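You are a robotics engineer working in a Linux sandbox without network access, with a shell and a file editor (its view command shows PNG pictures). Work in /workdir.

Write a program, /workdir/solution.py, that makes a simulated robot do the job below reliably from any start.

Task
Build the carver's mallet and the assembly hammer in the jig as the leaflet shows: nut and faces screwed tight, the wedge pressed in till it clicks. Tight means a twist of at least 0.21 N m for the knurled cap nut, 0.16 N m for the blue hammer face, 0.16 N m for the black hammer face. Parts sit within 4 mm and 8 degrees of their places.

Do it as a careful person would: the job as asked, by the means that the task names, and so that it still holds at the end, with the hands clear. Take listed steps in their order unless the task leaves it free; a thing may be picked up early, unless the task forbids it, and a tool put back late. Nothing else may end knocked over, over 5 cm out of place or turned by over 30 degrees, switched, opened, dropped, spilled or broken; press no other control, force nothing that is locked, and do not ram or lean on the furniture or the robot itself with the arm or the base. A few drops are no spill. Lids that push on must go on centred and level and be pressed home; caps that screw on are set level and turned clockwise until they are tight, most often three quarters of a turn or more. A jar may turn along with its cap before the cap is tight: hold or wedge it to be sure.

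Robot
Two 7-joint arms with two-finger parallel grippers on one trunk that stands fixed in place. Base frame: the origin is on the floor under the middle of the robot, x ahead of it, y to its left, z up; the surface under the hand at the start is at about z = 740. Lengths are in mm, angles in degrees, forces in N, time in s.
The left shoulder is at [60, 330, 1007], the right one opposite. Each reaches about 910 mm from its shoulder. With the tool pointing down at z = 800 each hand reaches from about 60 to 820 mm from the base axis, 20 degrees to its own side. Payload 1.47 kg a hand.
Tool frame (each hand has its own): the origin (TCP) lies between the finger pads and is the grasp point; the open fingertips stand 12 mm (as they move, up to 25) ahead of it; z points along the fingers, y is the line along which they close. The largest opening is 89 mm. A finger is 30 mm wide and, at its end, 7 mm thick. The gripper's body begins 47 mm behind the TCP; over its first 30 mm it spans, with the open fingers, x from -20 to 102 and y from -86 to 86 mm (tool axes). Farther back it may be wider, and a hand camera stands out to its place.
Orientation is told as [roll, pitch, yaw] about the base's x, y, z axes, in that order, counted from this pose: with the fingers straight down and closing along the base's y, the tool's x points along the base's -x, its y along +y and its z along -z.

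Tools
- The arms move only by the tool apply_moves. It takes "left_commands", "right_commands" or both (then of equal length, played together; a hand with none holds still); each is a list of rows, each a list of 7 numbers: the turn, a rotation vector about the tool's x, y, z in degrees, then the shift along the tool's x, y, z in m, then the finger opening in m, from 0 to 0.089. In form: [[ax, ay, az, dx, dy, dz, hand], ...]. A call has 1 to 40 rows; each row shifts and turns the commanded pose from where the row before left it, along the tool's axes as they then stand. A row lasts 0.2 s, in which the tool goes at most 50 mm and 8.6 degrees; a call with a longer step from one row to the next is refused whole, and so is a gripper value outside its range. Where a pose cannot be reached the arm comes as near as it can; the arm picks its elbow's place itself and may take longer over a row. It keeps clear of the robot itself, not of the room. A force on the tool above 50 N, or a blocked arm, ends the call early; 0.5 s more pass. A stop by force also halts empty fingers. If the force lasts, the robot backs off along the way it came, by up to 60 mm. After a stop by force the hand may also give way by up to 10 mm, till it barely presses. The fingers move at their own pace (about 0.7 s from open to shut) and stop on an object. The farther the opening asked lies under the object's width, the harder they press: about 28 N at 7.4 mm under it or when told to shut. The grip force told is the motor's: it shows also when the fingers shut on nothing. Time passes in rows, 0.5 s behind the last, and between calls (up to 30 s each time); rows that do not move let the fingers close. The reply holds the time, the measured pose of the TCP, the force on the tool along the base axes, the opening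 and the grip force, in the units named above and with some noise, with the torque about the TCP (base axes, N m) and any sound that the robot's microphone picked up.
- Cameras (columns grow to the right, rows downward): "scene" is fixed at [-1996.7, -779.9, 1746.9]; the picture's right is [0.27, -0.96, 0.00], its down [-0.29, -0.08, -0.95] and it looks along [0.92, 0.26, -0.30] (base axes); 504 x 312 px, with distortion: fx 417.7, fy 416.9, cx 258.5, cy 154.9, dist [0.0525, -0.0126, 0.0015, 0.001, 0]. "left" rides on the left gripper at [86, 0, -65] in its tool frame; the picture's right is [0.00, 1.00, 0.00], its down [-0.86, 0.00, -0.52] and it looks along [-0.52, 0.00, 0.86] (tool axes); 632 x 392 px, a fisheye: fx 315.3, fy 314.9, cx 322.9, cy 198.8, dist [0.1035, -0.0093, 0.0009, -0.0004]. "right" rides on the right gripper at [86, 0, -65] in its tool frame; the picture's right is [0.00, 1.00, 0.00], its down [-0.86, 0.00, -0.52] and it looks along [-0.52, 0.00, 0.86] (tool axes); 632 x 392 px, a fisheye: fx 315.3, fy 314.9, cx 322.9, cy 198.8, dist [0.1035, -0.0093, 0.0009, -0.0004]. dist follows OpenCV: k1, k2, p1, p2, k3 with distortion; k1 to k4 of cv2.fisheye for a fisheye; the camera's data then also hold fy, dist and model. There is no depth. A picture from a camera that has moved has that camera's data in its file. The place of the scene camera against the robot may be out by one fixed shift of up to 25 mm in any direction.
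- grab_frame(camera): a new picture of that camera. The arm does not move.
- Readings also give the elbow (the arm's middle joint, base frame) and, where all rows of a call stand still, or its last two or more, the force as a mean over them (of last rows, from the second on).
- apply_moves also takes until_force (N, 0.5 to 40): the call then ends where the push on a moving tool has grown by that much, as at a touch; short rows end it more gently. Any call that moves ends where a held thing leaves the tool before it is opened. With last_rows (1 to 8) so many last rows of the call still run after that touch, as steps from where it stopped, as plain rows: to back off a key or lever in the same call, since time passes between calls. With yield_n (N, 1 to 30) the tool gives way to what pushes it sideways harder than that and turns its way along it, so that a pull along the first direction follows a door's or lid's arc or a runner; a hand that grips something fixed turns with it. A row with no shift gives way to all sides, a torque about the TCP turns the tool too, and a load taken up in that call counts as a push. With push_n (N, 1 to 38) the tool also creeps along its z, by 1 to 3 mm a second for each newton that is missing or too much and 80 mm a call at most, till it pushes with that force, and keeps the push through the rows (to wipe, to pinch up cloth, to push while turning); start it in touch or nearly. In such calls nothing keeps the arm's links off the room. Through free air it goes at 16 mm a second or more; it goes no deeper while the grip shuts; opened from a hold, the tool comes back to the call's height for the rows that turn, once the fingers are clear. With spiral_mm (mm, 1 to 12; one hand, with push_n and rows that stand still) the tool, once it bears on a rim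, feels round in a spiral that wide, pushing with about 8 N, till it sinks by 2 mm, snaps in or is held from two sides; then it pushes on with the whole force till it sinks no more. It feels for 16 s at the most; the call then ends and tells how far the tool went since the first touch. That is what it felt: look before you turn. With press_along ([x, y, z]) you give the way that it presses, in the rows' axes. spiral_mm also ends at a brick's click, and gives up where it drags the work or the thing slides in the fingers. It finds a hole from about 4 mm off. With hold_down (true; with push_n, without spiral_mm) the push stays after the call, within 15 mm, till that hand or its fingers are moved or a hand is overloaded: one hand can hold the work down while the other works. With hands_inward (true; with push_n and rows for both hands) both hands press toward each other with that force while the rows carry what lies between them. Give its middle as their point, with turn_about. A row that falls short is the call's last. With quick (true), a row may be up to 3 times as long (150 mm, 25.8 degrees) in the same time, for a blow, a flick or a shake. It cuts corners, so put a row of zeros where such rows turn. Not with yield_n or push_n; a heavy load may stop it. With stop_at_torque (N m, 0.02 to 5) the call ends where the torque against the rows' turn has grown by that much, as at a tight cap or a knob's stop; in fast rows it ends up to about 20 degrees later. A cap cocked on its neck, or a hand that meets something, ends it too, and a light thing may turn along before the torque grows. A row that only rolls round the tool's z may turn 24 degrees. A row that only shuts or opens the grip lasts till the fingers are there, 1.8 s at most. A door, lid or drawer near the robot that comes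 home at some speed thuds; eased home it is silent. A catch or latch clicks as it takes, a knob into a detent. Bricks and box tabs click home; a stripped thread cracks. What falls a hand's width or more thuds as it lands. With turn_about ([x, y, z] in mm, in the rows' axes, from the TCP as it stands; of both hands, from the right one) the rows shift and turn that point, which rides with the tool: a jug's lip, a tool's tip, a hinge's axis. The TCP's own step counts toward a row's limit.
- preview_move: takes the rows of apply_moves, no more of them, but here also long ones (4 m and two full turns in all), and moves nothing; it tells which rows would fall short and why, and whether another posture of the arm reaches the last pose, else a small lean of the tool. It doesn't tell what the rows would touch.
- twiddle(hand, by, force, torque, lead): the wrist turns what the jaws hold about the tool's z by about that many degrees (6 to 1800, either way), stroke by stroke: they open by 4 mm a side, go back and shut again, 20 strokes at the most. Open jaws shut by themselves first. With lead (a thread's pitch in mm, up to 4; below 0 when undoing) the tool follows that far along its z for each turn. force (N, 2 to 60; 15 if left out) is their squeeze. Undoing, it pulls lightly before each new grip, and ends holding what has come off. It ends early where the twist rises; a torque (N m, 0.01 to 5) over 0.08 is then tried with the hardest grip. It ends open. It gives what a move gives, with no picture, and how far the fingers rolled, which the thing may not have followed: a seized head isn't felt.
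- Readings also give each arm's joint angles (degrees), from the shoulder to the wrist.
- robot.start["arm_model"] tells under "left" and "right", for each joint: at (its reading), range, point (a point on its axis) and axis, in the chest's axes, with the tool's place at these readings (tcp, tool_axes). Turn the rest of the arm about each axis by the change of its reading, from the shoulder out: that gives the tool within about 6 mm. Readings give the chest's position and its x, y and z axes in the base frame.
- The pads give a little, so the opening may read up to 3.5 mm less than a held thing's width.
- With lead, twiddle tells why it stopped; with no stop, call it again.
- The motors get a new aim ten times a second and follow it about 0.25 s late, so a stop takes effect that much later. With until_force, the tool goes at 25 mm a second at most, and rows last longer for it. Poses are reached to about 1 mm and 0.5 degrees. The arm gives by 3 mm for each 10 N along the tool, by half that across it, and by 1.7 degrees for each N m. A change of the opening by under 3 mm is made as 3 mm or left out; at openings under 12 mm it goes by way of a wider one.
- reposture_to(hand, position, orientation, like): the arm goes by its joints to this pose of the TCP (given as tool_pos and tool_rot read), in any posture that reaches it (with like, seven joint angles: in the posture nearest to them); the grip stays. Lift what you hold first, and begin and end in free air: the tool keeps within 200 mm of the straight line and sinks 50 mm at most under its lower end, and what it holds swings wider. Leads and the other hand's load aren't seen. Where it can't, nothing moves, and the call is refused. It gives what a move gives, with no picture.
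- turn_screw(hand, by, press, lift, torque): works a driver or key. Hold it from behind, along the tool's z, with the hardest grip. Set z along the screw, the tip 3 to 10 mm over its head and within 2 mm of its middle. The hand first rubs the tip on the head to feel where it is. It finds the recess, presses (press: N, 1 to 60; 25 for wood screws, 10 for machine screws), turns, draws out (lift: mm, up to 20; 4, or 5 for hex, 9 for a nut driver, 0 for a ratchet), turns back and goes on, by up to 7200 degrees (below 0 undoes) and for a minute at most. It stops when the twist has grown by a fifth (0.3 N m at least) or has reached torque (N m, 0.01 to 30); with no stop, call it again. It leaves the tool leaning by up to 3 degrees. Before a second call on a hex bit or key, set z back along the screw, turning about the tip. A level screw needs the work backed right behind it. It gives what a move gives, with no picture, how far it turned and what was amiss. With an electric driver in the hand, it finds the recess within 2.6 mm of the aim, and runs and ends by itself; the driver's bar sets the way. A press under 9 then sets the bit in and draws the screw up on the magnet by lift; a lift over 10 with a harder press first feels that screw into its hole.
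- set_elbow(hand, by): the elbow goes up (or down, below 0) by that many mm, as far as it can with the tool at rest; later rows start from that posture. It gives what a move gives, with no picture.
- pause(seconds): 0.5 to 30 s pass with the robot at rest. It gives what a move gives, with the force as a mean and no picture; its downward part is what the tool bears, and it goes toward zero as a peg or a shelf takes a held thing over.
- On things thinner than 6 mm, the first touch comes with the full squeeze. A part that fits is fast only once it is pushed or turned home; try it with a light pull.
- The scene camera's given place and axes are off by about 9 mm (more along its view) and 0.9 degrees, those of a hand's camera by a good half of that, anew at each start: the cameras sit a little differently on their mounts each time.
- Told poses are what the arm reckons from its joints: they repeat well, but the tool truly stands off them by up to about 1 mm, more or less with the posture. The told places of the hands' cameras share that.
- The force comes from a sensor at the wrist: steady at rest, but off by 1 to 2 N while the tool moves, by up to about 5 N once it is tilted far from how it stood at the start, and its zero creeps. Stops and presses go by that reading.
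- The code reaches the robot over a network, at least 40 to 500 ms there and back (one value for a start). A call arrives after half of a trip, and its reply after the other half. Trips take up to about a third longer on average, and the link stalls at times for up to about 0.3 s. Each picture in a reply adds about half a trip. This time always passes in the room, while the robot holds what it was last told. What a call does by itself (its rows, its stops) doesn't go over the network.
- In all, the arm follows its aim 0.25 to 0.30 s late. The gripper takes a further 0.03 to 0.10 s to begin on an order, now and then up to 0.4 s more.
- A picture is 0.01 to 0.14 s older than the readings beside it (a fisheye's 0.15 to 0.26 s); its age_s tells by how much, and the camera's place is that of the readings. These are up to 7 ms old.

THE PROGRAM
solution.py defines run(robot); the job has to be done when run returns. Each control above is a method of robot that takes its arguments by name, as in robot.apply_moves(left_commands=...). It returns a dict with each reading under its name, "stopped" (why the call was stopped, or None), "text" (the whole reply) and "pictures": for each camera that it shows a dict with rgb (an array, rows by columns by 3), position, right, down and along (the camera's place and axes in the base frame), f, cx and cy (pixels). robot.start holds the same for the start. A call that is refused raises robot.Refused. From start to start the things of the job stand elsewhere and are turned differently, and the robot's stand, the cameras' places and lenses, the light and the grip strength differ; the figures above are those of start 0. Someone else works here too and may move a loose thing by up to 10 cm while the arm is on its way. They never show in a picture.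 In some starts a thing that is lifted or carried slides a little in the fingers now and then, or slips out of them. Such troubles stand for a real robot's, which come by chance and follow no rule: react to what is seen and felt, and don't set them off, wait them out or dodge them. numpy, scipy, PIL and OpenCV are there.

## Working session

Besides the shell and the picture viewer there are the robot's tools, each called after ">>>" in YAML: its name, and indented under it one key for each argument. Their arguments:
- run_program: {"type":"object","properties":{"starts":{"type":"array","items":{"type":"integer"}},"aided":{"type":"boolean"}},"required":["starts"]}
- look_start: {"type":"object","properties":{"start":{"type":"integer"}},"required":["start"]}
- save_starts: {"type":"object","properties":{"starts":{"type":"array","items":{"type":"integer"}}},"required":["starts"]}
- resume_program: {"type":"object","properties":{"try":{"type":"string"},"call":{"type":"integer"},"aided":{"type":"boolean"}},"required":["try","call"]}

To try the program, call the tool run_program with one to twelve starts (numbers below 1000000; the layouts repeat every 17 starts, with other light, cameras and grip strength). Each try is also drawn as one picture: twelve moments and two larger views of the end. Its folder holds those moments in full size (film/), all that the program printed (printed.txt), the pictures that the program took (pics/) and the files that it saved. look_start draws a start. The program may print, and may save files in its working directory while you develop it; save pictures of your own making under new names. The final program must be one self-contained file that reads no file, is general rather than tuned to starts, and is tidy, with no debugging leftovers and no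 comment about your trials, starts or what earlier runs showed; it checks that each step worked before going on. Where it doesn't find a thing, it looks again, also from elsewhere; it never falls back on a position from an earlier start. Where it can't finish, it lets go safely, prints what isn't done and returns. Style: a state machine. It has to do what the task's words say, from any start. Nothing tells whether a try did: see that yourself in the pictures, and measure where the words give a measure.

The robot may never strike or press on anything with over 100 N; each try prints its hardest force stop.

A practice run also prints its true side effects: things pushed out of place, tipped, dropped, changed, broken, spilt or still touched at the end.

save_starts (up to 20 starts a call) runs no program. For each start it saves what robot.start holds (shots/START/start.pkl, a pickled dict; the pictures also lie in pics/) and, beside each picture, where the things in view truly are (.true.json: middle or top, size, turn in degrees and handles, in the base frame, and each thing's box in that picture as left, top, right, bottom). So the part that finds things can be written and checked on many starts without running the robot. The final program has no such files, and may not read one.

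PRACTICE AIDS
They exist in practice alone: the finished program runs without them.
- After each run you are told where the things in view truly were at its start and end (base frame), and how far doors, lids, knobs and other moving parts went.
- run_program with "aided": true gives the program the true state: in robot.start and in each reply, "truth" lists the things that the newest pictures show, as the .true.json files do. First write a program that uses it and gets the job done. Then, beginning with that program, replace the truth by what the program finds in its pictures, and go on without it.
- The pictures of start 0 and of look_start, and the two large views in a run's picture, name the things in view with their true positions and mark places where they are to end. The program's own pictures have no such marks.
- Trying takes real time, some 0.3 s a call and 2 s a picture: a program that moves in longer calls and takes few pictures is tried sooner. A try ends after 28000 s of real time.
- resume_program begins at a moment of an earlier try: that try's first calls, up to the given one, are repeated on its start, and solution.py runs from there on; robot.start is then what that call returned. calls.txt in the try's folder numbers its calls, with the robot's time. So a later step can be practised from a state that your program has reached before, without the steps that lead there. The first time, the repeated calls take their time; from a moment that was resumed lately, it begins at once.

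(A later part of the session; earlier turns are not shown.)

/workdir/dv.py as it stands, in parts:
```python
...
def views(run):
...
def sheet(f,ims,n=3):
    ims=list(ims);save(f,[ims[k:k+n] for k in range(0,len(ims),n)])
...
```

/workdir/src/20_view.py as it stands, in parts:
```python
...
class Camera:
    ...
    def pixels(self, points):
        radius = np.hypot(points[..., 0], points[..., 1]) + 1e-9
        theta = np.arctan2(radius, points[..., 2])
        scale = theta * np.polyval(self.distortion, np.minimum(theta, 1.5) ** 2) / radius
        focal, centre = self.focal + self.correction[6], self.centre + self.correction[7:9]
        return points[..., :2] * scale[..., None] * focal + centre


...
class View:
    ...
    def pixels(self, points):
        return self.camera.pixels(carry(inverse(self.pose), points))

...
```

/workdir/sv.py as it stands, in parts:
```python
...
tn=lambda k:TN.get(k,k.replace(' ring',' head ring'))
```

```bash
cd /workdir && cat src/80_job.py
```

```text
# --------------------------------------------------------------------- job

class Job:
    """The state machine: each state is a method that returns the next one."""

    SURVEY_POSES = ((440, 420, 10), (600, 420, 38), (600, 130, 38), (440, 130, 10))
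    JIG_VIEWS = (((0, 55), (40, 55), (-40, 55), (0, 40)), ((100, 0), (70, 15)), ((-100, 0), (-70, 15)))
    PATIENCE = 7

    def __init__(self, robot):
        self.link = Link(robot)
        self.arms = left, right = [Arm(self.link, hand) for hand in HANDS]
        left.other, right.other = right, left
        self.first_views = {arm: [View(arm.camera, robot.start["pictures"][arm.hand]["rgb"], arm.pose, arm.opening)]
                            for arm in self.arms}
        self.bench = Bench(self.arms)
        self.errand = None
        self.setbacks = 0
        self.faults = []

    def run(self):
        state = self.survey
        while state:
            try:
                state = state()
            except (Setback, ValueError) as setback:
                print(f"Setback: {setback}.")
                self.setbacks += 1
                state = self.recover if self.setbacks < self.PATIENCE + 3 else self.report

    # ---- helpers

    def park(self, arm):
        arm.travel(arm.home, self.bench.room())

    def look_from(self, arm, poses):
        """A list with the view from the first of these poses that the arm can take; empty if there is none."""
        room = self.bench.room()
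        if arm.asked < arm.WIDE_OPEN and room.clearance(carry_balls(arm.pose, hand_balls(arm.WIDE_OPEN)))[0] > 5:
            arm.grip(arm.WIDE_OPEN)
        for pose in poses:
            route = arm.route([pose], arm.WIDE_OPEN, room)
            if route and room.clearance(arm.sweep(route[1], arm.WIDE_OPEN)) > 15:
                self.park(arm.other)
                arm.travel(route[1][0], room)
                return [arm.look(arm.WIDE_OPEN)]
        return []

    def look_at(self, arm, point, distance, choices):
        """Like look_from; the choices are (yaw against the way from the shoulder, tilt)."""
        ahead = heading(point - arm.chain.shoulder)
        return self.look_from(arm, [arm.facing(point, distance, ahead + yaw, tilt) for yaw, tilt in choices])

    def scan(self, arm):
        """Views of the arm's half of the table, from other places after each setback."""
        aside = turn(Z, 137 * self.setbacks)[:3, 0] * 50 * bool(self.setbacks)
        poses = [moved(aimed(0, tilt), aside + (x, y * arm.side, self.bench.table + 300))
                 for x, y, tilt in self.SURVEY_POSES]
        return [view for pose in poses for view in self.look_from(arm, [pose, moved(pose, 50 * Z)])]

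    @property
    def unclicked(self):
        """The wedge, if it is in its slot but has not been heard to click home, or has popped out since."""
        sounds = re.findall("click|snap|pop", " ".join(["pop", *self.link.sounds]))
        return next((part for part in self.bench.done if part.seat.clicks and sounds[-1] == "pop"), None)

    def holds_part(self):
        arm, width = self.errand.arm, self.errand.fetch.grip.width
        return arm.asked < width and -6 < arm.opening - width < 6

    def check_hold(self):
        if not self.holds_part():
            raise Setback(f"the {self.errand.part.name} is not in the fingers")

    def sight_load(self):
        """Sees how the part lies in the fingers; returns whether that is near enough to how it was taken."""
        arm, part, grip = self.errand.arm, self.errand.part, self.errand.fetch.grip
        view = arm.look()
        self.check_hold()
        pads, believed = arm.pose @ shift(*grip.point), arm.pose @ arm.load_pose
        best, support = believed, 0.0
        for x, z, pitch in sorted(itertools.product((0, -5, 5), (0, -5, 5), (0, -10, 10)), key=length):
            if support < 0.68:
                seed = pads @ nudge((x, 0, z, 0, pitch, 0)) @ inverse(pads) @ believed
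                trial = fit([view], part.shape, seed, (2, 0.3, 2, 0.5, 3, 0.5), (10, 6, 4, 3, 2), frame=pads)
                best, support = max((best, support), trial, key=lambda result: result[1])
        slide = inverse(pads) @ best @ inverse(believed) @ pads
        note("in hand", place(slide), rotvec(slide), support)
        if support > 0.5 and (length(place(slide)) > 2.5 or length(rotvec(slide)) > 3.5):
            note("SLID")
            arm.load_pose = inverse(arm.pose) @ best
            return length(place(slide)) < 8 and length(rotvec(slide)) < 8
        return True

    def depth(self):
        """Where the part in the hand is against its seat."""
        arm, part = self.errand.arm, self.errand.part
        return place(inverse(self.errand.bring.pose) @ arm.pose @ arm.load_pose)

    # ---- states

    def survey(self):
        """Finds the jig, sets each camera right by it, and finds all the rest."""
        bench, views, jigs = self.bench, {}, {}
        for arm in self.arms:
            views[arm] = self.scan(arm)
            chart = Chart(views[arm], bench.table)
            if bench.leaflet.pose is None:
                bench.leaflet.pose = chart.leaflet(bench.leaflet)
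            bench.jig.pose = chart.jig(bench.jig)
            if bench.jig.pose is None:
                raise Setback("the jig is not in sight")
            for choices in self.JIG_VIEWS:
                views[arm] += self.look_at(arm, place(bench.jig.pose), 250, choices)
            views[arm] += self.first_views.pop(arm, [])
            jigs[arm], support = calibrate(views[arm], bench.jig.shape, bench.jig.pose)
            note("calibrated", arm.hand, place(jigs[arm]), rotvec(jigs[arm]), support, arm.camera.correction)
            if support < 0.7:
                arm.camera.correction *= 0
                raise Setback(f"the {arm.hand} camera does not make out the jig")
        bench.jig.pose = blend(*jigs.values(), 0.5)
        bench.table = bench.jig.pose[2, 3]
        for arm in self.arms:
            arm.offset = place(jigs[arm]) - place(bench.jig.pose)
            for view in views[arm]:
                view.tool = moved(view.tool, -arm.offset)
        bench.take_stock(sum(views.values(), []))
        bench.rests = [(rest_shape(), shift(*place(part.pose)[:2], bench.table) @ turn(Z, heading(part.pose[:3, 2])))
                       for part in bench.parts[:2] if part.pose is not None]
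        return self.choose

    def search(self):
        """Looks for missing parts: under the hand that had the last errand, then all over the table."""
        def outlooks():
            arm = self.errand.arm if self.errand else self.arms[1]
            if self.errand:
                below = np.r_[place(arm.pose)[:2], self.bench.table]
                yield [view for yaw in (-50, 50) for view in self.look_at(
                    arm, below, 280, [(share * yaw, tilt) for share in (1, 0.4, 2, 3) for tilt in (20, 40, 0)])]
            yield self.scan(arm)
            yield self.scan(arm.other)

        views = []
        for more in outlooks():
            views += more
            if views:
                self.bench.take_stock(views)
            if not self.bench.missing:
                return self.choose
        raise Setback(f"the {self.bench.missing[0].name} is not in sight")

    def choose(self):
        """Plans the next errand. A part that the growing tools would wall in is moved out first."""
        bench = self.bench
        if self.setbacks >= self.PATIENCE:
            return self.finish
        if self.unclicked:
            return self.press
        if not bench.to_do:
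            return self.finish
        if bench.missing:
            return self.search
        walled_in = [part for part in bench.to_do if not bench.stays_in_reach(part)]
        self.errand = bench.errand((walled_in or bench.to_do)[0])
        return self.approach

    def approach(self):
        arm, part, fetch = self.errand.arm, self.errand.part, self.errand.fetch
        self.park(arm.other)
        arm.travel(fetch.posture, self.bench.room())
        pose, support = part.refit([arm.look(fetch.opening)], part.pose, (8, 5, 3, 2))
        note("seen", place(pose) - place(part.pose), support)
        part.pose = pose if support > self.bench.SEEN else None
        if part.pose is None:
            raise Setback(f"the {part.name} is not where it was")
        return self.take

    def take(self):
        arm, part, fetch = self.errand.arm, self.errand.part, self.errand.fetch
        pose, part.pose = part.turned_like(part.pose, fetch.pose), None
        tool = pose @ fetch.grip.pose
        arm.go_in(Z)
        if arm.glide(moved(tool, 45 * Z), tool, speed=25, until_force=6):
            if length(place(arm.pose) - place(tool)) > 3:
                raise Setback(f"the fingers met something on the way to the {part.name}")
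            arm.glide(moved(arm.pose, 1.5 * Z))
        arm.grip(fetch.grip.width - 10)
        self.check_hold()
        off_pads = place(inverse(arm.pose) @ tool) * (1, 0, 1)
        arm.load, arm.load_pose = part, moved(inverse(fetch.grip.pose), off_pads)
        arm.back_out()
        self.check_hold()
        return self.bring

    def bring(self):
        arm, bring = self.errand.arm, self.errand.bring
        arm.travel(bring.posture, self.bench.room())
        if not self.sight_load() and self.errand.to_seat:
            raise Setback(f"the {self.errand.part.name} has slid in the fingers")
        return self.put_down if not self.errand.to_seat else self.steady if bring.helper else self.insert

    def put_down(self):
        arm, part, bring = self.errand.arm, self.errand.part, self.errand.bring
        tool = bring.pose @ inverse(arm.load_pose)
        arm.go_in(Z)
        arm.glide(moved(tool, 40 * Z), moved(tool, -1.5 * Z), speed=25, until_force=3)
        self.check_hold()
        arm.grip(bring.opening)
        arm.load, part.pose = None, bring.pose
        arm.back_out()
        return self.choose

    def steady(self):
        """The other hand holds the thing that the part screws onto."""
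        arm, base, hold = self.errand.arm.other, self.errand.part.seat.base, self.errand.bring.helper
        arm.travel(hold.posture, self.bench.room())
        arm.grip(hold.opening)
        tool = hold.pose @ hold.grip.pose
        found = self.bench.lean(arm.look()) @ tool if base is self.bench.head else tool
        arm.go_in(-tool[:3, 2])
        if arm.glide(found @ shift(z=-45), found, speed=25, until_force=6):
            raise Setback(f"the fingers met something on the way to the {base.name}")
        arm.grip(0)
        if abs(arm.opening - hold.grip.width) > 5:
            raise Setback(f"the {base.name} is not in the fingers")
        arm.glide(tool, speed=25, until_force=8)
        note("look", arm.look() and "")
        return self.insert

    def insert(self):
        """Feels the part into its seat, or onto the start of its thread."""
        arm, part, bring = self.errand.arm, self.errand.part, self.errand.bring

        def tool(x, y, rise):
            return bring.pose @ shift(x, y, rise) @ inverse(arm.load_pose)

        deep_enough = part.seat.travel - 1 if part.seat.twist else bring.short + 4
        start = (0, 0, part.seat.travel + 8)
        arm.go_in(bring.pose[:3, 2])
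        if part.seat.clicks:
            self.link.sounds.clear()
        for attempt in range(12):
            arm.glide(tool(*start))
            arm.glide(tool(*start[:2], bring.short or -6), speed=25, until_force=8, yield_n=2)
            self.check_hold()
            x, y, rise = self.depth()
            note("left to go", self.depth())
            if rise < deep_enough:
                return self.screw if part.seat.twist else self.let_go
            start = carry(turn(Z, 137 * attempt), (1.6 + attempt / 8, 0, rise + 3)) if attempt else (x, y, rise + 3)
        raise Setback(f"the {part.name} does not go in")

    def screw(self):
        """Turns the part clockwise: in long strokes till the twist rises, then with care till it is tight."""
        part, seat = self.errand.part, self.errand.part.seat
        spanner, twists = Spanner(self.errand.arm, self.errand.bring), [0.0]
        if not spanner.catch():
            raise Setback(f"the thread of the {part.name} has not caught")
        spanner.release()
        for _ in range(80):
            if len(twists) > 1 or spanner.run_on():
                twist = spanner.tighten(1.45 * seat.twist)
                if twist > 0.6 * seat.twist and spanner.to_go < 300:
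                    twists.append(twist)
            if max(twists) > 1.25 * seat.twist or len(twists) > 4 or spanner.to_go < -1500:
                break
        if max(twists) < seat.twist:
            self.faults.append(f"the {part.name} is not tight")
        return self.let_go

    def let_go(self):
        arm, part, bring = self.errand.arm, self.errand.part, self.errand.bring
        arm.grip(bring.opening)
        arm.load, arm.way_out, part.pose = None, None, self.bench.seat_pose(part)
        self.bench.done.append(part)
        self.setbacks = 0
        arm.glide(arm.pose @ shift(z=-self.bench.BACK_OFF))
        note("look", arm.look() and "")
        if bring.helper:
            arm.other.grip(bring.helper.opening)
            arm.other.back_out()
            note("look", arm.other.look() and "")
        return self.choose

    def press(self):
        """Pushes the wedge with the shut fingertips till it clicks."""
        part, room = self.unclicked, self.bench.room()
        top = carry(part.pose, np.max(part.shape.corners()[:, 2]) * Z)
        tools = [shift(*top) @ aimed(yaw, 0) @ shift(z=-fingertip(0)) for yaw in range(-90, 91, 30)]
        choices = [(route[0] + (arm is not self.errand.arm), arm, tool, route[1][0])
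                   for arm in self.arms for tool in tools
                   if (route := arm.route([moved(tool, 50 * Z), moved(tool, 10 * Z)], 0, room))]
        _, arm, tool, posture = min(choices, key=lambda choice: choice[0])
        self.park(arm.other)
        arm.travel(posture, room)
        arm.grip(0)
        arm.go_in(Z)
        arm.glide(moved(tool, 20 * Z), moved(tool, -3 * Z), speed=25, until_force=3)
        note("touch", place(arm.pose) - place(tool))
        arm.glide(moved(arm.pose, -20 * Z), speed=5, until_force=40 if self.setbacks else 32)
        note("pressed", place(arm.pose) - place(tool))
        arm.back_out()
        if self.unclicked:
            raise Setback(f"the {part.name} has not clicked")
        return self.choose

    def recover(self):
        """Frees the hands after a setback. A part that is still held goes back to where it came from."""
        if not len(self.bench.bare):
            return self.survey if self.setbacks < self.PATIENCE else self.finish
        if not self.errand:
            return self.choose
        carrier = self.errand.arm
        self.bench.failures[carrier, self.errand.fetch.grip] += 1
        if not self.holds_part() or carrier.back_out(until_force=10):
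            carrier.load = None
        for arm in (carrier, carrier.other):
            if arm.way_out and arm.opening > arm.asked + 3:
                arm.grip(arm.opening + 10)
            arm.back_out()
        if not carrier.load:
            return self.choose
        self.park(carrier.other)
        self.errand = replace(self.errand, bring=self.errand.fetch, to_seat=False)
        return self.bring

    def finish(self):
        for arm in self.arms:
            self.park(arm)
        return self.report

    def report(self):
        """Sets down what a hand still holds, and tells what is not done."""
        for arm in self.arms:
            if arm.load:
                arm.load = None
                arm.glide(moved(arm.pose, (self.bench.table - arm.pose[2, 3]) * Z), until_force=4)
                arm.grip(arm.opening + 10)
                arm.glide(moved(arm.pose, 60 * Z), until_force=10)
        faults = self.faults + [f"the {part.name} is not in its place" for part in self.bench.to_do]
        if self.unclicked:
            faults.append(f"the {self.unclicked.name} has not clicked")
        print(f"Not done: {'; '.join(faults)}." if faults else "Both tools are built.")


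def run(robot):
    Job(robot).run()
```

```bash
cd /workdir && cat mk.py dev.py ed.py ev.sh lg.sh dv.py t3.py tplan.py ttrav.py; ls runs | tail -20; df -h . | tail -1
```

```text
# mk.py [--stop part] [--resume rundir call] [--with extra.py]  -> dev build of solution.py
import sys,glob,pickle,base64,zlib
a=sys.argv[1:];stop=a[a.index('--stop')+1] if '--stop' in a else None;res=None;c0=0
if '--resume' in a:
    i=a.index('--resume');first,states,_=pickle.load(open(f'runs/{a[i+1]}/dump.pkl','rb'));c0=int(a[i+2])
    first.pop('truth',None);res=base64.b64encode(zlib.compress(pickle.dumps((first,states[c0])))).decode()
s=''.join(open(f).read() for f in sorted(glob.glob('src/*.py')))+open('dev.py').read()+f'STOP={stop!r}\nCALL0={c0}\nRESUME={res!r}\n'
if '--with' in a:s+=open(a[a.index('--with')+1]).read()
compile(s,'solution.py','exec');open('solution.py','w').write(s)


# ---- development harness
import pickle, base64, time, traceback, zlib
np.set_printoptions(precision=2, suppress=True, linewidth=200)
LOGF = None; CALLS = [0]; VIEWS = []; STATES = {}; JOB = []
def note(*a):
    if LOGF: print('   #', *[round(float(x), 3) if isinstance(x, (float, np.floating)) else x for x in a], file=LOGF, flush=True)
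def all_things(b): return (b.jig, b.leaflet, b.block, *b.parts)
def flat(r): return r and {**vars(r), 'grip': vars(r.grip), 'helper': flat(r.helper)}
def unflat(d): return d and Reach(**{**d, 'grip': Grip(**d['grip']), 'helper': unflat(d['helper'])})
def snap(job):
    b = job.bench
    return dict(poses={t.name: t.pose for t in all_things(b)}, done=[p.name for p in b.done], rests=[p for s, p in b.rests], bare=b.bare.astype(np.float16), table=b.table, sounds=list(job.link.sounds), ways=[a.way_out for a in job.arms],
                arms=[(a.camera.correction, a.offset, a.asked, a.load and a.load.name, a.load_pose) for a in job.arms],
                errand=job.errand and (job.errand.part.name, job.errand.arm.hand, None, flat(job.errand.fetch), flat(job.errand.bring), job.errand.to_seat))
def restore(job, s):
    b = job.bench; by = {t.name: t for t in all_things(b)}
    for k, p in s['poses'].items(): by[k].pose = p
    b.done = [by[k] for k in s['done']]; b.rests = [(rest_shape(), p) for p in s['rests']]; b.bare = s['bare'].astype(float); b.table = s['table']
    job.link.sounds = s.get('sounds', ['snap'])
    for a, w in zip(job.arms, s.get('ways', ())): a.way_out = w
    if len(b.bare): b.bare[:, 2] = b.table
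    for a, (c, o, k, l, lp) in zip(job.arms, s['arms']): a.camera.correction, a.offset, a.asked, a.load, a.load_pose = c, o, k, by.get(l), lp
    if s.get('errand'):
        p, h, g, f, br, ts = s['errand']; job.errand = Errand(by[p], job.arms[HANDS.index(h)], unflat(f), unflat(br), ts)
class Spy:
    def __init__(s, robot): s.robot = robot; s.start = robot.start; s.Refused = robot.Refused; s.last = robot.start
    def __getattr__(s, name):
        def f(**k):
            CALLS[0] += 1
            try: r = getattr(s.robot, name)(**k)
            except s.Refused as e: CALLS[0] -= 1; print(CALLS[0], name, 'REFUSED', e, np.round(k.get('like', 0)), file=LOGF, flush=True); raise
            h = k.get('hand') or k.get('camera') or next((x for x in HANDS if x + '_commands' in k), None) or s.__dict__.get('h', 'left'); s.h = h
            if name == 'grab_frame':
                a = JOB[0].arms[HANDS.index(h)]
                VIEWS.append(dict(call=CALLS[0], hand=h, rgb=r['pictures'][h]['rgb'], tool=a.pose, opening=a.opening, truth=r.get('truth'), state=snap(JOB[0]), tag=s.__dict__.get('tag')))
                print(CALLS[0], 'pic', h, 'view', len(VIEWS) - 1, file=LOGF, flush=True); return r
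            known = tuple(x + ':' for x in r)
            extra = [l for l in r['text'].split('\n') if not l.startswith(('time', 'left_', 'right_', 'chest', 'left joints', 'right joints'))]
            if name == 'preview_move': print(CALLS[0], 'preview', r['text'][:400].replace('\n', ' '), file=LOGF, flush=True); return r
            if name == 'reposture_to' or len(k.get(h + '_commands', '')) > 3: extra.insert(0, 'q %s' % np.round(r[h + '_joint angles']).astype(int))
            rows = k.get(h + '_commands')
            print(CALLS[0], r['time'], name[:5], h[0], len(rows) if rows else '', {a: b for a, b in k.items() if 'comm' not in a and a not in ('hand', 'position', 'orientation', 'like', 'seconds', 'turn_about', 'press_along')} or '',
                  r[h + '_tool_pos'], 'F', r[h + '_contact_force'], 'M', r[h + '_moment'], 'o', r[h + '_opening'], r[h + '_grasp_force'], ' '.join(extra)[:400], file=LOGF, flush=True)
            return r
        return f
def run(robot):
    global LOGF
    LOGF = open('log.txt', 'w'); spy = Spy(robot)
    if RESUME:
        start, state = pickle.loads(zlib.decompress(base64.b64decode(RESUME)))
        for p in start['pictures'].values(): p['rgb'] = np.zeros((392, 632, 3), np.uint8)
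        spy.start = start
    first = {**spy.start, 'pictures': {h: {k: v for k, v in spy.start['pictures'][h].items() if k != 'rgb'} for h in HANDS}}
    job = Job(spy); JOB[:] = [job]
    def traced(name, f):
        def g():
            e = job.errand; spy.tag = (name, e and e.part.name)
            print('==', name, '' if name in ('choose', 'survey') or not e else '%s %s tilt %.0f' % (e.part.name, e.arm.hand, angle_between(e.fetch.grip.pose[:3, 2], -Z)), 'after call', CALLS[0], 'cpu %.0f' % time.process_time(), file=LOGF, flush=True)
            STATES.setdefault(CALLS[0], {**snap(job), 'state': name})
            if name == 'choose':
                if STOP and STOP in [p.name for p in job.bench.done]: return None
            try: return f()
            except Setback as s: note('SETBACK', s); raise
        return g
    src = list(vars(Job))
    for name in src[src.index('survey'):]:
        if callable(getattr(job, name)) and not name.startswith('_') and getattr(Job, name).__code__.co_argcount == 1 and name not in ('check_hold',): setattr(job, name, traced(name, getattr(job, name)))
    if RESUME:
        restore(job, state); job.arms[0].link.reply = robot.start; job.survey = getattr(job, state.get('state', 'choose')); CALLS[0] = CALL0
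    try: job.run()
    except Exception: traceback.print_exc(file=LOGF); print('EXC', traceback.format_exc()[-200:])
    finally: LOGF.flush(); pickle.dump((first, STATES, VIEWS), open('dump.pkl', 'wb'))
def sub(f,*pairs):
    s=open(f).read()
    for a,b in pairs:
        if isinstance(a,tuple): i=s.index(a[0]);j=s.index(a[1],i);s=s[:i]+b+s[j:]
        else:
            assert a in s,(f,a);s=s.replace(a,b)
    open(f,'w').write(s)
#!/bin/bash
# ev.sh runprefix : events per run
for d in runs/$1*; do echo "--- $d"; awk '/^== /{s=$2" "$3" "$4; if(n>2)print "attempts",p,n; n=0} /left to go/{n++;p=s} /in hand/{h=$0} /SLID/{print s,h} /twists|SETBACK|lean|pressed|REFUSED|Traceback|Error/{print s,$0} /heard/{sub(/ .*heard/," heard");print s,$0}' $d/log.txt | sed -E 's/ +/ /g; s/# //' | cut -c1-170 | head -${2:-30}; done
#!/bin/bash
# lg.sh rundir from-regex [to-regex] [width]
sed -n "/$2/,/${3:-ZZZZ}/p" runs/$1/log.txt | sed -E "s/stops so far: [0-9]+, the hardest at [0-9]+ N//; s/\((left|right) hand\): the force on the tool changed by as much as was asked.*/FORCE/; s/; the commanded pose.*//; s/'//g; s/ +/ /g; s/until_force/uf/; s/stopped in row/STOP/" | cut -c1-${4:-170}
# views of a dev run
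exec(open('sv.py').read())
def views(run):
    first,ST,VV=pickle.load(open(f'runs/{run}/dump.pkl','rb'));out=[]
    last=ST[max(ST)]
    cams={h:Camera(first['pictures'][h],read_pose(first,h)) for h in HANDS}
    for h,a in zip(HANDS,last['arms']):cams[h].correction=a[0]
    for d in VV:
        i=HANDS.index(d['hand']);v=View(cams[d['hand']],d['rgb'],moved(d['tool'],d['state']['arms'][i][1]-last['arms'][i][1]),d['opening']);v.raw=d['rgb'];v.d=d;v.tag=d['tag'];v.hand=d['hand'];v.call=d['call']
        v.truth={t['name']:t for t in d['truth'] or []};v.poses=d['state']['poses'];v.load_pose=d['state']['arms'][i][4];out.append(v)
    return out
B=Bench([]);P={t.name:t for t in (B.jig,B.leaflet,B.block,*B.parts)}
def sheet(f,ims,n=3):
    ims=list(ims);save(f,[ims[k:k+n] for k in range(0,len(ims),n)])
def lab(im,t):
    im=np.ascontiguousarray(im);cv2.putText(im,str(t),(4,14),0,.45,(255,255,255),1,cv2.LINE_AA);return im
exec(open('dv.py').read());exec(open('dev.py').read().split('class Spy')[0].replace('def note','def note_'))
def job_at(run,call,**q):
    first,ST,VV=pickle.load(open(f'runs/{run}/dump.pkl','rb'));del VV
    for p in first['pictures'].values(): p['rgb']=np.zeros((392,632,3),np.uint8)
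    class R: start=first
    j=Job(R);restore(j,ST[call]);j.link.reply=dict(first)
    for a in j.arms:
        j.link.reply[a.hand+'_joint angles']=q.get(a.hand,a.home);j.link.reply[a.hand+'_opening']=a.asked+10*bool(a.load)
    return j
exec(open('sv.py').read());exec(open('mock.py').read())
import sys,os
LAY=pickle.load(open('layouts.pkl','rb'))
def setup(n):
    link=Link(Mock(n));arms=[Arm(link,h) for h in HANDS];arms[0].other,arms[1].other=arms[::-1]
    b=Bench(arms)
    for t in (b.jig,b.leaflet,b.block,*b.parts):t.pose=LAY[n][t.name]
    b.rests=[(rest_shape(),shift(*place(p.pose)[:2],740)@turn(Z,heading(p.pose[:3,2]))) for p in b.parts[:2]]
    J=place(b.jig.pose);b.bare=np.array([(x,y,740) for x in np.arange(J[0]-200,900,20) for y in np.arange(J[1]-560,J[1]+560,20)])
    return link,arms,b
if __name__=='__main__':
  for n in map(int,sys.argv[1:]):
    link,arms,b=setup(n);o=[];t0=time.time()
    for p in b.parts[2:]:
        if not b.stays_in_reach(p):
            try:e=b.errand(p);p.pose=e.bring.pose;o.append('STAGE %s %s%d %s'%(p.name,e.arm.hand,angle_between(e.fetch.grip.pose[:3,2],-Z)+.5,place(p.pose)))
            except Setback:o.append('**STAGE FAIL '+p.name)
    for p in b.parts:
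        for k in range(3):
            t1=time.time()
            try:e=b.errand(p)
            except Setback as s:o.append('**'+p.name+' FAIL**');break
            o.append('%s:%s%d/%.0f%s%s%s'%(p.name.split()[-1 if 'ring' not in p.name else 0][:4],e.arm.hand[0],angle_between(e.fetch.grip.pose[:3,2],-Z)+.5,e.fetch.cost+e.bring.cost,'s%d h%d/%.0f'%(e.bring.stroke,angle_between(e.bring.helper.grip.pose[:3,2],-Z)+.5,e.bring.helper.cost) if e.bring.stroke else '-%d'%e.bring.short if e.bring.short else '','' if e.to_seat else ' RELAY','(%.0fs)'%(time.time()-t1) if time.time()-t1>3 else ''))
            p.pose=e.bring.pose
            if e.to_seat:break
        p.pose=p.seat.base.pose@p.seat.pose;b.done.append(p)
    print(n,'%.0fs'%(time.time()-t0),' '.join(x for x in o if re.search(os.environ.get('F','.'),x)))
exec(open('tplan.py').read().split('if __name__')[0])
for n in map(int,sys.argv[1:]):
    link,arms,b=setup(n);o=[];t0=time.time();M=link.robot;M.n.clear();slow=0
    def go(a,q,w):
        global slow
        t=time.time()
        try:a.travel(q,b.room())
        except Setback as s:o.append(f'**{w} {p.name} {s} {a.clearances(np.array([a.posture,q]),b.room()).round().tolist()}');M.put(a.hand,q);link.reply=M.out(0)
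        slow=max(slow,time.time()-t)
    for _ in range(30):
        if not b.to_do:break
        p=([p for p in b.to_do if not b.stays_in_reach(p)] or b.to_do)[0]
        try:e=b.errand(p)
        except Setback as s:o.append('**'+p.name+' FAIL**');p.pose=b.seat_pose(p);b.done.append(p);continue
        a=e.arm;go(a.other,a.other.home,'park');go(a,e.fetch.posture,'fetch');a.grip(e.fetch.grip.width)
        a.load,a.load_pose,p.pose=p,inverse(e.fetch.grip.pose),None;go(a,e.bring.posture,'bring')
        if e.bring.helper:go(a.other,e.bring.helper.posture,'help');a.other.grip(e.bring.helper.opening)
        if e.to_seat:
            a.glide(e.bring.pose@shift(z=e.bring.short)@e.bring.grip.pose);a.glide(a.pose@shift(z=-55));b.done.append(p);p.pose=b.seat_pose(p)
        else:p.pose=e.bring.pose;o.append('relay '+p.name)
        if e.fetch.cost+e.bring.cost>13 or e.bring.helper:o.append('%s %s%d %.0f s%d'%(p.name[:5],a.hand[0],angle_between(e.fetch.grip.pose[:3,2],-Z)+.5,e.fetch.cost+e.bring.cost,e.bring.stroke)+(' h%d'%(angle_between(e.bring.helper.grip.pose[:3,2],-Z)+.5) if e.bring.helper else ''))
        a.load=None;a.grip(e.bring.opening)
    print(n,'%.0fs'%(time.time()-t0),'slow %.1f'%slow,'sim %.0f'%M.r['time'],dict(M.n),' | '.join(o),flush=True)
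017_start3
017_start4
017_start7
018_start4
019_start12
019_start3
019_start4
019_start7
020_start4
021_start46
021_start47
021_start48
021_start49
022_start46
023_start50
023_start51
023_start52
023_start53
023_start56
023_start57
/dev/vda        252G  3.6G   78G   5% /
```

```bash
cd /workdir && ./ev.sh 023_start50 40; ./ev.sh 023_start56 40; ls runs/023_start50 runs/023_start50/film | head -40; cat sv.py mock.py
```

```text
--- runs/023_start50
attempts insert mallet handle 3
attempts insert hammer handle 3
bring cream ring SETBACK the left arm was stopped on its way: stopped in row 1 (left hand): the held thing left the tool; the commanded pose is now the measured one
screw cap nut twists [0.16 0.17 0.19 0.21 0.18 0.22 0.23 0.22 0.24 0.2 0.14] to go -54.398 [-0.3 0.75 0.16]
screw cap nut twists [0.27 0.26 0.26 0.23 0.13 0.2 0.23 0.23 0.27 0.24 0.18] to go -97.998 [-0.37 0.21 0.2 ]
bring collar right SETBACK the right arm was stopped on its way: stopped in row 1 (right hand): the held thing left the tool; the commanded pose is now the measured one
approach collar right SETBACK the collar is not where it was
approach collar right SETBACK the collar is not where it was
approach collar right SETBACK the collar is not where it was
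approach collar right SETBACK the collar is not where it was
approach collar left SETBACK the collar is not where it was
approach collar right SETBACK the collar is not where it was
--- runs/023_start56
bring mallet handle in hand [-0.7 -0.25 2.67] [-0.01 3.21 0.01] 0.756
bring black ring in hand [-1.34 -0.31 1.43] [ 0.03 -4.41 0.03] 0.869
screw cap nut twists [0.21 0.19 0.18 0.26 0.24 0.28 0.26 0.27 0.19 0.13 0.21] to go -53.329 [-0.39 1.24 0.2 ]
take hammer head SETBACK the hammer head is not in the fingers
take hammer head SETBACK the fingers met something on the way to the hammer head
approach wedge right SETBACK the wedge is not where it was
bring wedge right 540 heard: thud stopped in row 17 (right hand): the held thing left the tool; the commanded pose is now the measured one
bring wedge right SETBACK the right arm was stopped on its way: stopped in row 17 (right hand): the held thing left the tool; the commanded pose is now the measured one
search wedge right 541 heard: thud
search wedge right SETBACK the wedge is not in sight
search wedge right SETBACK the wedge is not in sight
search wedge right SETBACK the wedge is not in sight
search wedge right SETBACK the wedge is not in sight
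search wedge right SETBACK the wedge is not in sight
runs/023_start50:
calls.txt
dump.pkl
film
film.png
log.txt
pics
printed.txt
solution.py

runs/023_start50/film:
00_0s.png
01_35s.png
02_71s.png
03_113s.png
04_158s.png
05_235s.png
06_369s.png
07_513s.png
08_671s.png
09_788s.png
10_923s.png
11_1024s.png
exec(open('ds.py').read())
import time
def load(n):
    st,shots=pickle.load(open(glob.glob(f'runs/*_start{n}/shots.pkl')[0],'rb'))
    cams={h:Camera(st['pictures'][h],read_pose(st,h)) for h in HANDS}
    shots=[(h,st['pictures'][h]['rgb'],read_pose(st,h),88.8,st['truth']) for h in HANDS]+shots
    V=[];T={}
    for h,rgb,tool,o,t in shots:
        v=View(cams[h],rgb,tool,o);v.raw=rgb;v.hand=h;V.append(v)
        for x in t:T[x['name']]=x
    return cams,V,T
TN={'mallet handle':'round mallet handle','hammer handle':'oval hammer handle','cap nut':'knurled cap nut','collar':'oval steel collar','hammer head':'banded hammer head','wedge':'red wedge','black face':'black hammer face','blue face':'blue hammer face'}
tn=lambda k:TN.get(k,k.replace(' ring',' head ring'))
# kinematic stand-in for the robot, to catch slips of the pen before a run
class Mock:
    class Refused(Exception):pass
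    def __init__(s,n):
        s.start=pickle.load(open(f'shots/{n}/start.pkl','rb'));s.r=dict(s.start);s.ch={h:Chain(s.start,h) for h in HANDS};s.r['stopped']=None;s.r['text']=''
    def out(s,dt):s.r['time']+=dt;return dict(s.r)
    def pause(s,seconds):return s.out(seconds)
    def grab_frame(s,camera):return {'pictures':s.start['pictures'],'truth':[]}
    def reposture_to(s,hand,position,orientation,like):
        s.n['repost']+=1;s.n['maxhop']=max(s.n['maxhop'],int(abs(np.array(like)-s.r[hand+'_joint angles']).max()))
        dt=1+abs(np.array(like)-s.r[hand+'_joint angles']).max()/50
        s.r[hand+'_tool_pos']=position;s.r[hand+'_tool_rot']=orientation;s.r[hand+'_joint angles']=like;return s.out(dt)
    def apply_moves(s,left_commands=None,right_commands=None,**k):
        h='left' if left_commands else 'right';rows=left_commands or right_commands;c=s.ch[h]
        q=np.array(s.r[h+'_joint angles'],float);p=c.forward(q)[0][0];lo,hi=c.low,c.high;c.low,c.high=lo-5,hi+5
        for r in rows:
            assert length(np.array(r[:3]))<8.6 and length(np.array(r[3:6]))<.05,r
            p=p@nudge([*(1000*np.array(r[3:6])),*r[:3]]);q=c.follow(q,p);assert q is not None
        c.low,c.high=lo,hi;s.put(h,q);s.r[h+'_opening']=rows[-1][6]*1000;s.n['rows']+=len(rows);s.n['calls']+=1
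        return s.out(.7+.2*len(rows))
    def put(s,h,q):
        p=s.ch[h].forward(q)[0][0];s.r[h+'_joint angles']=q;s.r[h+'_tool_pos']=place(p);s.r[h+'_tool_rot']=Rotation.from_matrix((p@POINTING_DOWN)[:3,:3]).as_euler('xyz',degrees=True)
    n=Counter()
```

```bash
cd /workdir && ./lg.sh 023_start50 "== approach collar" "== search" 220 | head -40; echo ......; ./lg.sh 023_start50 "== take cream" "== recover" 220 | head -14; echo .....; ./lg.sh 023_start56 "== take wedge" "== search" 220 | head -30
```

```text
== approach collar right tilt 45 after call 477 cpu 32
478 783.1 apply l 7 [535.6, 322.1, 1099.3] F [-0.1, -0.6, 0.1] M [0.07, -0.05, 0.03] o 41.3 0.1 q [ 17 0 -17 95 2 85 33]
479 784.1 apply l 1 [521.6, 351.5, 1104.4] F [-0.5, -0.2, 0.3] M [0.05, -0.1, 0.02] o 41.3 0.1 
480 785.4 repos l [503.3, 379.2, 1106.0] F [-0.5, -0.4, 0.3] M [0.07, -0.11, 0.02] o 41.3 0.1 q [ -2 -6 -5 100 1 85 26]
481 787.9 apply l 5 [401.6, 483.7, 1107.3] F [-0.4, -0.3, 0.3] M [0.06, -0.09, 0.03] o 41.3 0.0 q [ -8 -20 -13 114 -4 86 14]
482 789.1 repos l [377.8, 498.1, 1105.1] F [-0.4, -0.3, 0.3] M [0.05, -0.09, 0.02] o 41.3 0.1 q [-26 -22 -2 116 0 86 7]
483 790.1 apply l 2 [330.6, 520.1, 1099.5] F [-0.9, -0.2, 0.1] M [0.06, -0.15, 0.01] o 41.3 0.1 
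 # travel 17 off [ 7. -0. -5. 0. -3. -0. 3.]
484 797.5 apply r 33 [354.7, -79.9, 826.6] F [-0.1, -0.3, 0.3] M [0.08, 0.01, 0.05] o 52.5 0.1 q [ 46 7 15 141 -58 58 142]
485 798.5 repos r [354.9, -79.7, 826.7] F [0.3, -0.4, 0.3] M [0.08, 0.05, 0.04] o 52.5 0.2 q [ 54 7 7 141 -57 58 142]
 # travel 33 off [-2. -0. 2. 0. -0. 0. 0.]
486 799.9 apply r 1 [355.0, -79.8, 826.7] F [0.1, 0.0, 0.0] M [0.03, 0.0, 0.02] o 49.3 0.1 
487 pic right view 52
 # seen [-0.03 0.44 0. ] 0.775
== take collar right tilt 45 after call 487 cpu 33
488 803.3 apply r 13 {uf: 6} [355.0, -78.9, 771.2] F [-0.1, -0.2, -0.4] M [0.02, -0.05, 0.04] o 49.3 0.1 q [ 54 17 7 139 -62 55 150]
489 804.6 apply r 1 [354.8, -78.7, 771.1] F [-0.4, -0.4, -0.1] M [0.07, -0.04, 0.07] o 27.2 24.5 
490 806.0 apply r 4 [355.2, -79.7, 826.6] F [0.1, 0.1, 0.0] M [0.01, 0.0, 0.01] o 27.2 0.0 q [ 54 7 8 140 -56 59 142]
== bring collar right tilt 45 after call 490 cpu 33
491 806.9 apply r 6 [361.5, -86.0, 830.8] F [-0.2, 0.2, 0.1] M [0.01, -0.04, 0.02] o 17.3 0.0 q [ 53 7 7 140 -56 59 140] STOP 1 (right hand): the held thing left the tool
 # travel 41 off [ 46. 15. 0. 17. -107. -5. 239.]
 # SETBACK the right arm was stopped on its way: STOP 1 (right hand): the held thing left the tool
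== recover collar right tilt 45 after call 491 cpu 33
== choose after call 491 cpu 33
== search collar right tilt 45 after call 491 cpu 33
== approach collar right tilt 45 after call 503 cpu 33
504 824.3 apply r 6 [333.2, -69.0, 905.2] F [0.2, -0.3, -0.3] M [0.09, 0.04, -0.01] o 88.0 0.1 q [ 24 -14 16 142 14 52 -30]
505 825.5 repos r [331.1, -68.2, 901.7] F [0.1, 0.1, -0.3] M [0.03, 0.02, -0.01] o 88.0 0.0 q [ 37 -12 4 141 8 52 -19]
506 828.5 apply r 12 [335.3, -49.8, 869.1] F [-0.6, -0.1, -0.1] M [0.03, -0.09, 0.05] o 88.0 0.0 q [ 39 5 17 129 -24 65 77]
507 829.6 repos r [337.2, -47.6, 868.1] F [0.1, 0.5, 0.4] M [-0.01, 0.02, -0.01] o 88.0 0.0 q [ 54 6 4 128 -25 66 84]
508 832.1 apply r 9 [386.1, -44.6, 826.4] F [-0.1, 0.0, 0.3] M [0.04, 0.0, 0.03] o 88.0 0.3 q [ 59 18 1 125 -48 65 141]
 # travel 29 off [-3. -0. 3. 0. -1. 0. 0.]
509 833.4 apply r 1 [387.0, -44.6, 826.4] F [-0.3, 0.2, -0.2] M [-0.02, -0.06, 0.04] o 49.3 0.1 
510 pic right view 55
 # seen [-0.66 2.05 0. ] 0.478
 # SETBACK the collar is not where it was
== recover collar right tilt 45 after call 510 cpu 34
== choose after call 510 cpu 34
== search collar right tilt 45 after call 510 cpu 34
== approach collar right tilt 38 after call 523 cpu 34
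......
== take cream ring left tilt 45 after call 233 cpu 21
234 380.8 apply l 12 {uf: 6} [590.9, 263.5, 770.1] F [1.1, -0.1, 0.6] M [0.06, 0.15, -0.03] o 71.5 0.2 q [-10 35 0 135 -46 -38 9]
235 382.1 apply l 1 [590.9, 263.5, 770.0] F [1.0, 0.0, 0.6] M [0.05, 0.13, -0.03] o 49.6 23.9 
236 383.6 apply l 4 [590.2, 263.8, 823.7] F [1.0, 0.4, 0.5] M [-0.02, 0.12, -0.08] o 44.5 2.2 q [-16 26 5 136 -57 -32 19]
== bring cream ring left tilt 45 after call 236 cpu 21
237 384.1 apply l 7 [593.0, 262.0, 827.8] F [1.0, -0.1, 0.4] M [0.02, 0.12, -0.04] o 39.7 0.1 q [-16 25 5 136 -58 -31 21] STOP 1 (left hand): the held thing left the tool
 # travel 13 off [-59. 33. 21. 3. -62. -40. 27.]
 # SETBACK the left arm was stopped on its way: STOP 1 (left hand): the held thing left the tool
== recover cream ring left tilt 45 after call 237 cpu 21
== take cream ring left tilt 38 after call 259 cpu 23
260 415.0 apply l 13 {uf: 6} [615.3, 261.1, 770.3] F [0.7, 0.5, 0.7] M [-0.03, 0.13, -0.03] o 72.0 0.0 q [ 13 31 0 135 20 -25 -8]
261 416.8 apply l 1 [615.3, 261.3, 770.3] F [0.6, 0.3, 0.6] M [-0.03, 0.1, 0.0] o 49.6 27.3 
262 418.3 apply l 4 [614.9, 261.3, 824.3] F [1.0, 0.2, 0.1] M [-0.01, 0.13, 0.0] o 49.6 27.4 q [ 20 21 -6 137 24 -17 -11]
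== bring cream ring left tilt 38 after call 262 cpu 23
.....
== take wedge right tilt 35 after call 536 cpu 33
537 857.2 apply r 12 {uf: 6} [577.1, -439.7, 768.3] F [1.0, 1.5, 1.0] M [-0.02, 0.03, -0.02] o 54.0 0.0 q [ 12 56 -10 77 -32 87 142]
538 858.4 apply r 1 [577.3, -439.7, 768.6] F [1.1, 1.4, 1.3] M [-0.02, 0.02, -0.01] o 32.0 21.1 
539 859.8 apply r 4 [577.7, -439.3, 823.8] F [0.7, 1.7, 0.5] M [-0.06, 0.02, 0.03] o 32.0 20.9 q [ 13 50 -11 78 -32 91 139]
== bring wedge right tilt 35 after call 539 cpu 33
540 863.8 apply r 17 [358.6, -527.3, 1083.2] F [0.3, 0.2, -0.5] M [0.02, 0.04, 0.01] o 22.0 0.0 q [-18 -20 -11 117 -7 87 18] heard: thud STOP 17 (right hand): the held thing left the tool
 # travel 52 off [-49. -2. -11. -15. 22. 49. 150.]
 # SETBACK the right arm was stopped on its way: STOP 17 (right hand): the held thing left the tool
== recover wedge right tilt 35 after call 540 cpu 33
== choose after call 540 cpu 33
== search wedge right tilt 35 after call 540 cpu 33
```

```bash
cd /workdir && cat > t10.py <<'E'
exec(open('dv.py').read())
V=views('023_start50')
ims=[]
for i,v in enumerate(V):
    if v.tag and v.tag[1]=='collar':
        t=v.truth.get(tn('collar'))
        print(i,v.call,v.tag,v.hand,t and {k:t[k] for k in t if k not in('name',)})
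        if v.tag[0]=='approach' and len(ims)<6:
            b=t['box'] if 'box' in t else None
            c=v.pixels(np.array([t['centre']],float))[0].astype(int)
            ims.append(cv2.resize(v.raw[max(c[1]-60,0):max(c[1]-60,0)+120,c[0]-80:c[0]+80],None,fx=3,fy=3,interpolation=cv2.INTER_CUBIC))
sheet('v/a.png',ims)
E
python3 t10.py | cut -c1-250 | head -12
```

```text
52 487 ('approach', 'collar') right {'centre': [361.0, -83.0, 746.0], 'size': [38.0, 27.0, 12.0], 'yaw': -38.0, 'tilt': 0, 'foot_top_z': [740.0, 752.0]}
53 495 ('search', 'collar') right {'centre': [391.0, -48.0, 746.0], 'size': [38.0, 27.0, 12.0], 'yaw': -40.0, 'tilt': 180, 'foot_top_z': [740.0, 752.0]}
54 503 ('search', 'collar') right {'centre': [391.0, -48.0, 746.0], 'size': [38.0, 27.0, 12.0], 'yaw': -40.0, 'tilt': 180, 'foot_top_z': [740.0, 752.0]}
55 510 ('approach', 'collar') right {'centre': [391.0, -48.0, 746.0], 'size': [38.0, 27.0, 12.0], 'yaw': -40.0, 'tilt': 180, 'foot_top_z': [740.0, 752.0]}
56 514 ('search', 'collar') right {'centre': [391.0, -48.0, 746.0], 'size': [38.0, 27.0, 12.0], 'yaw': -40.0, 'tilt': 180, 'foot_top_z': [740.0, 752.0]}
57 523 ('search', 'collar') right {'centre': [391.0, -48.0, 746.0], 'size': [38.0, 27.0, 12.0], 'yaw': -40.0, 'tilt': 180, 'foot_top_z': [740.0, 752.0]}
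58 531 ('approach', 'collar') right {'centre': [391.0, -48.0, 746.0], 'size': [38.0, 27.0, 12.0], 'yaw': -40.0, 'tilt': 180, 'foot_top_z': [740.0, 752.0]}
59 535 ('search', 'collar') right {'centre': [391.0, -48.0, 746.0], 'size': [38.0, 27.0, 12.0], 'yaw': -40.0, 'tilt': 180, 'foot_top_z': [740.0, 752.0]}
60 544 ('search', 'collar') right {'centre': [391.0, -48.0, 746.0], 'size': [38.0, 27.0, 12.0], 'yaw': -40.0, 'tilt': 180, 'foot_top_z': [740.0, 752.0]}
61 553 ('approach', 'collar') right {'centre': [391.0, -48.0, 746.0], 'size': [38.0, 27.0, 12.0], 'yaw': -40.0, 'tilt': 180, 'foot_top_z': [740.0, 752.0]}
62 557 ('search', 'collar') right {'centre': [391.0, -48.0, 746.0], 'size': [38.0, 27.0, 12.0], 'yaw': -40.0, 'tilt': 180, 'foot_top_z': [740.0, 752.0]}
63 566 ('search', 'collar') right {'centre': [391.0, -48.0, 746.0], 'size': [38.0, 27.0, 12.0], 'yaw': -40.0, 'tilt': 180, 'foot_top_z': [740.0, 752.0]}
```

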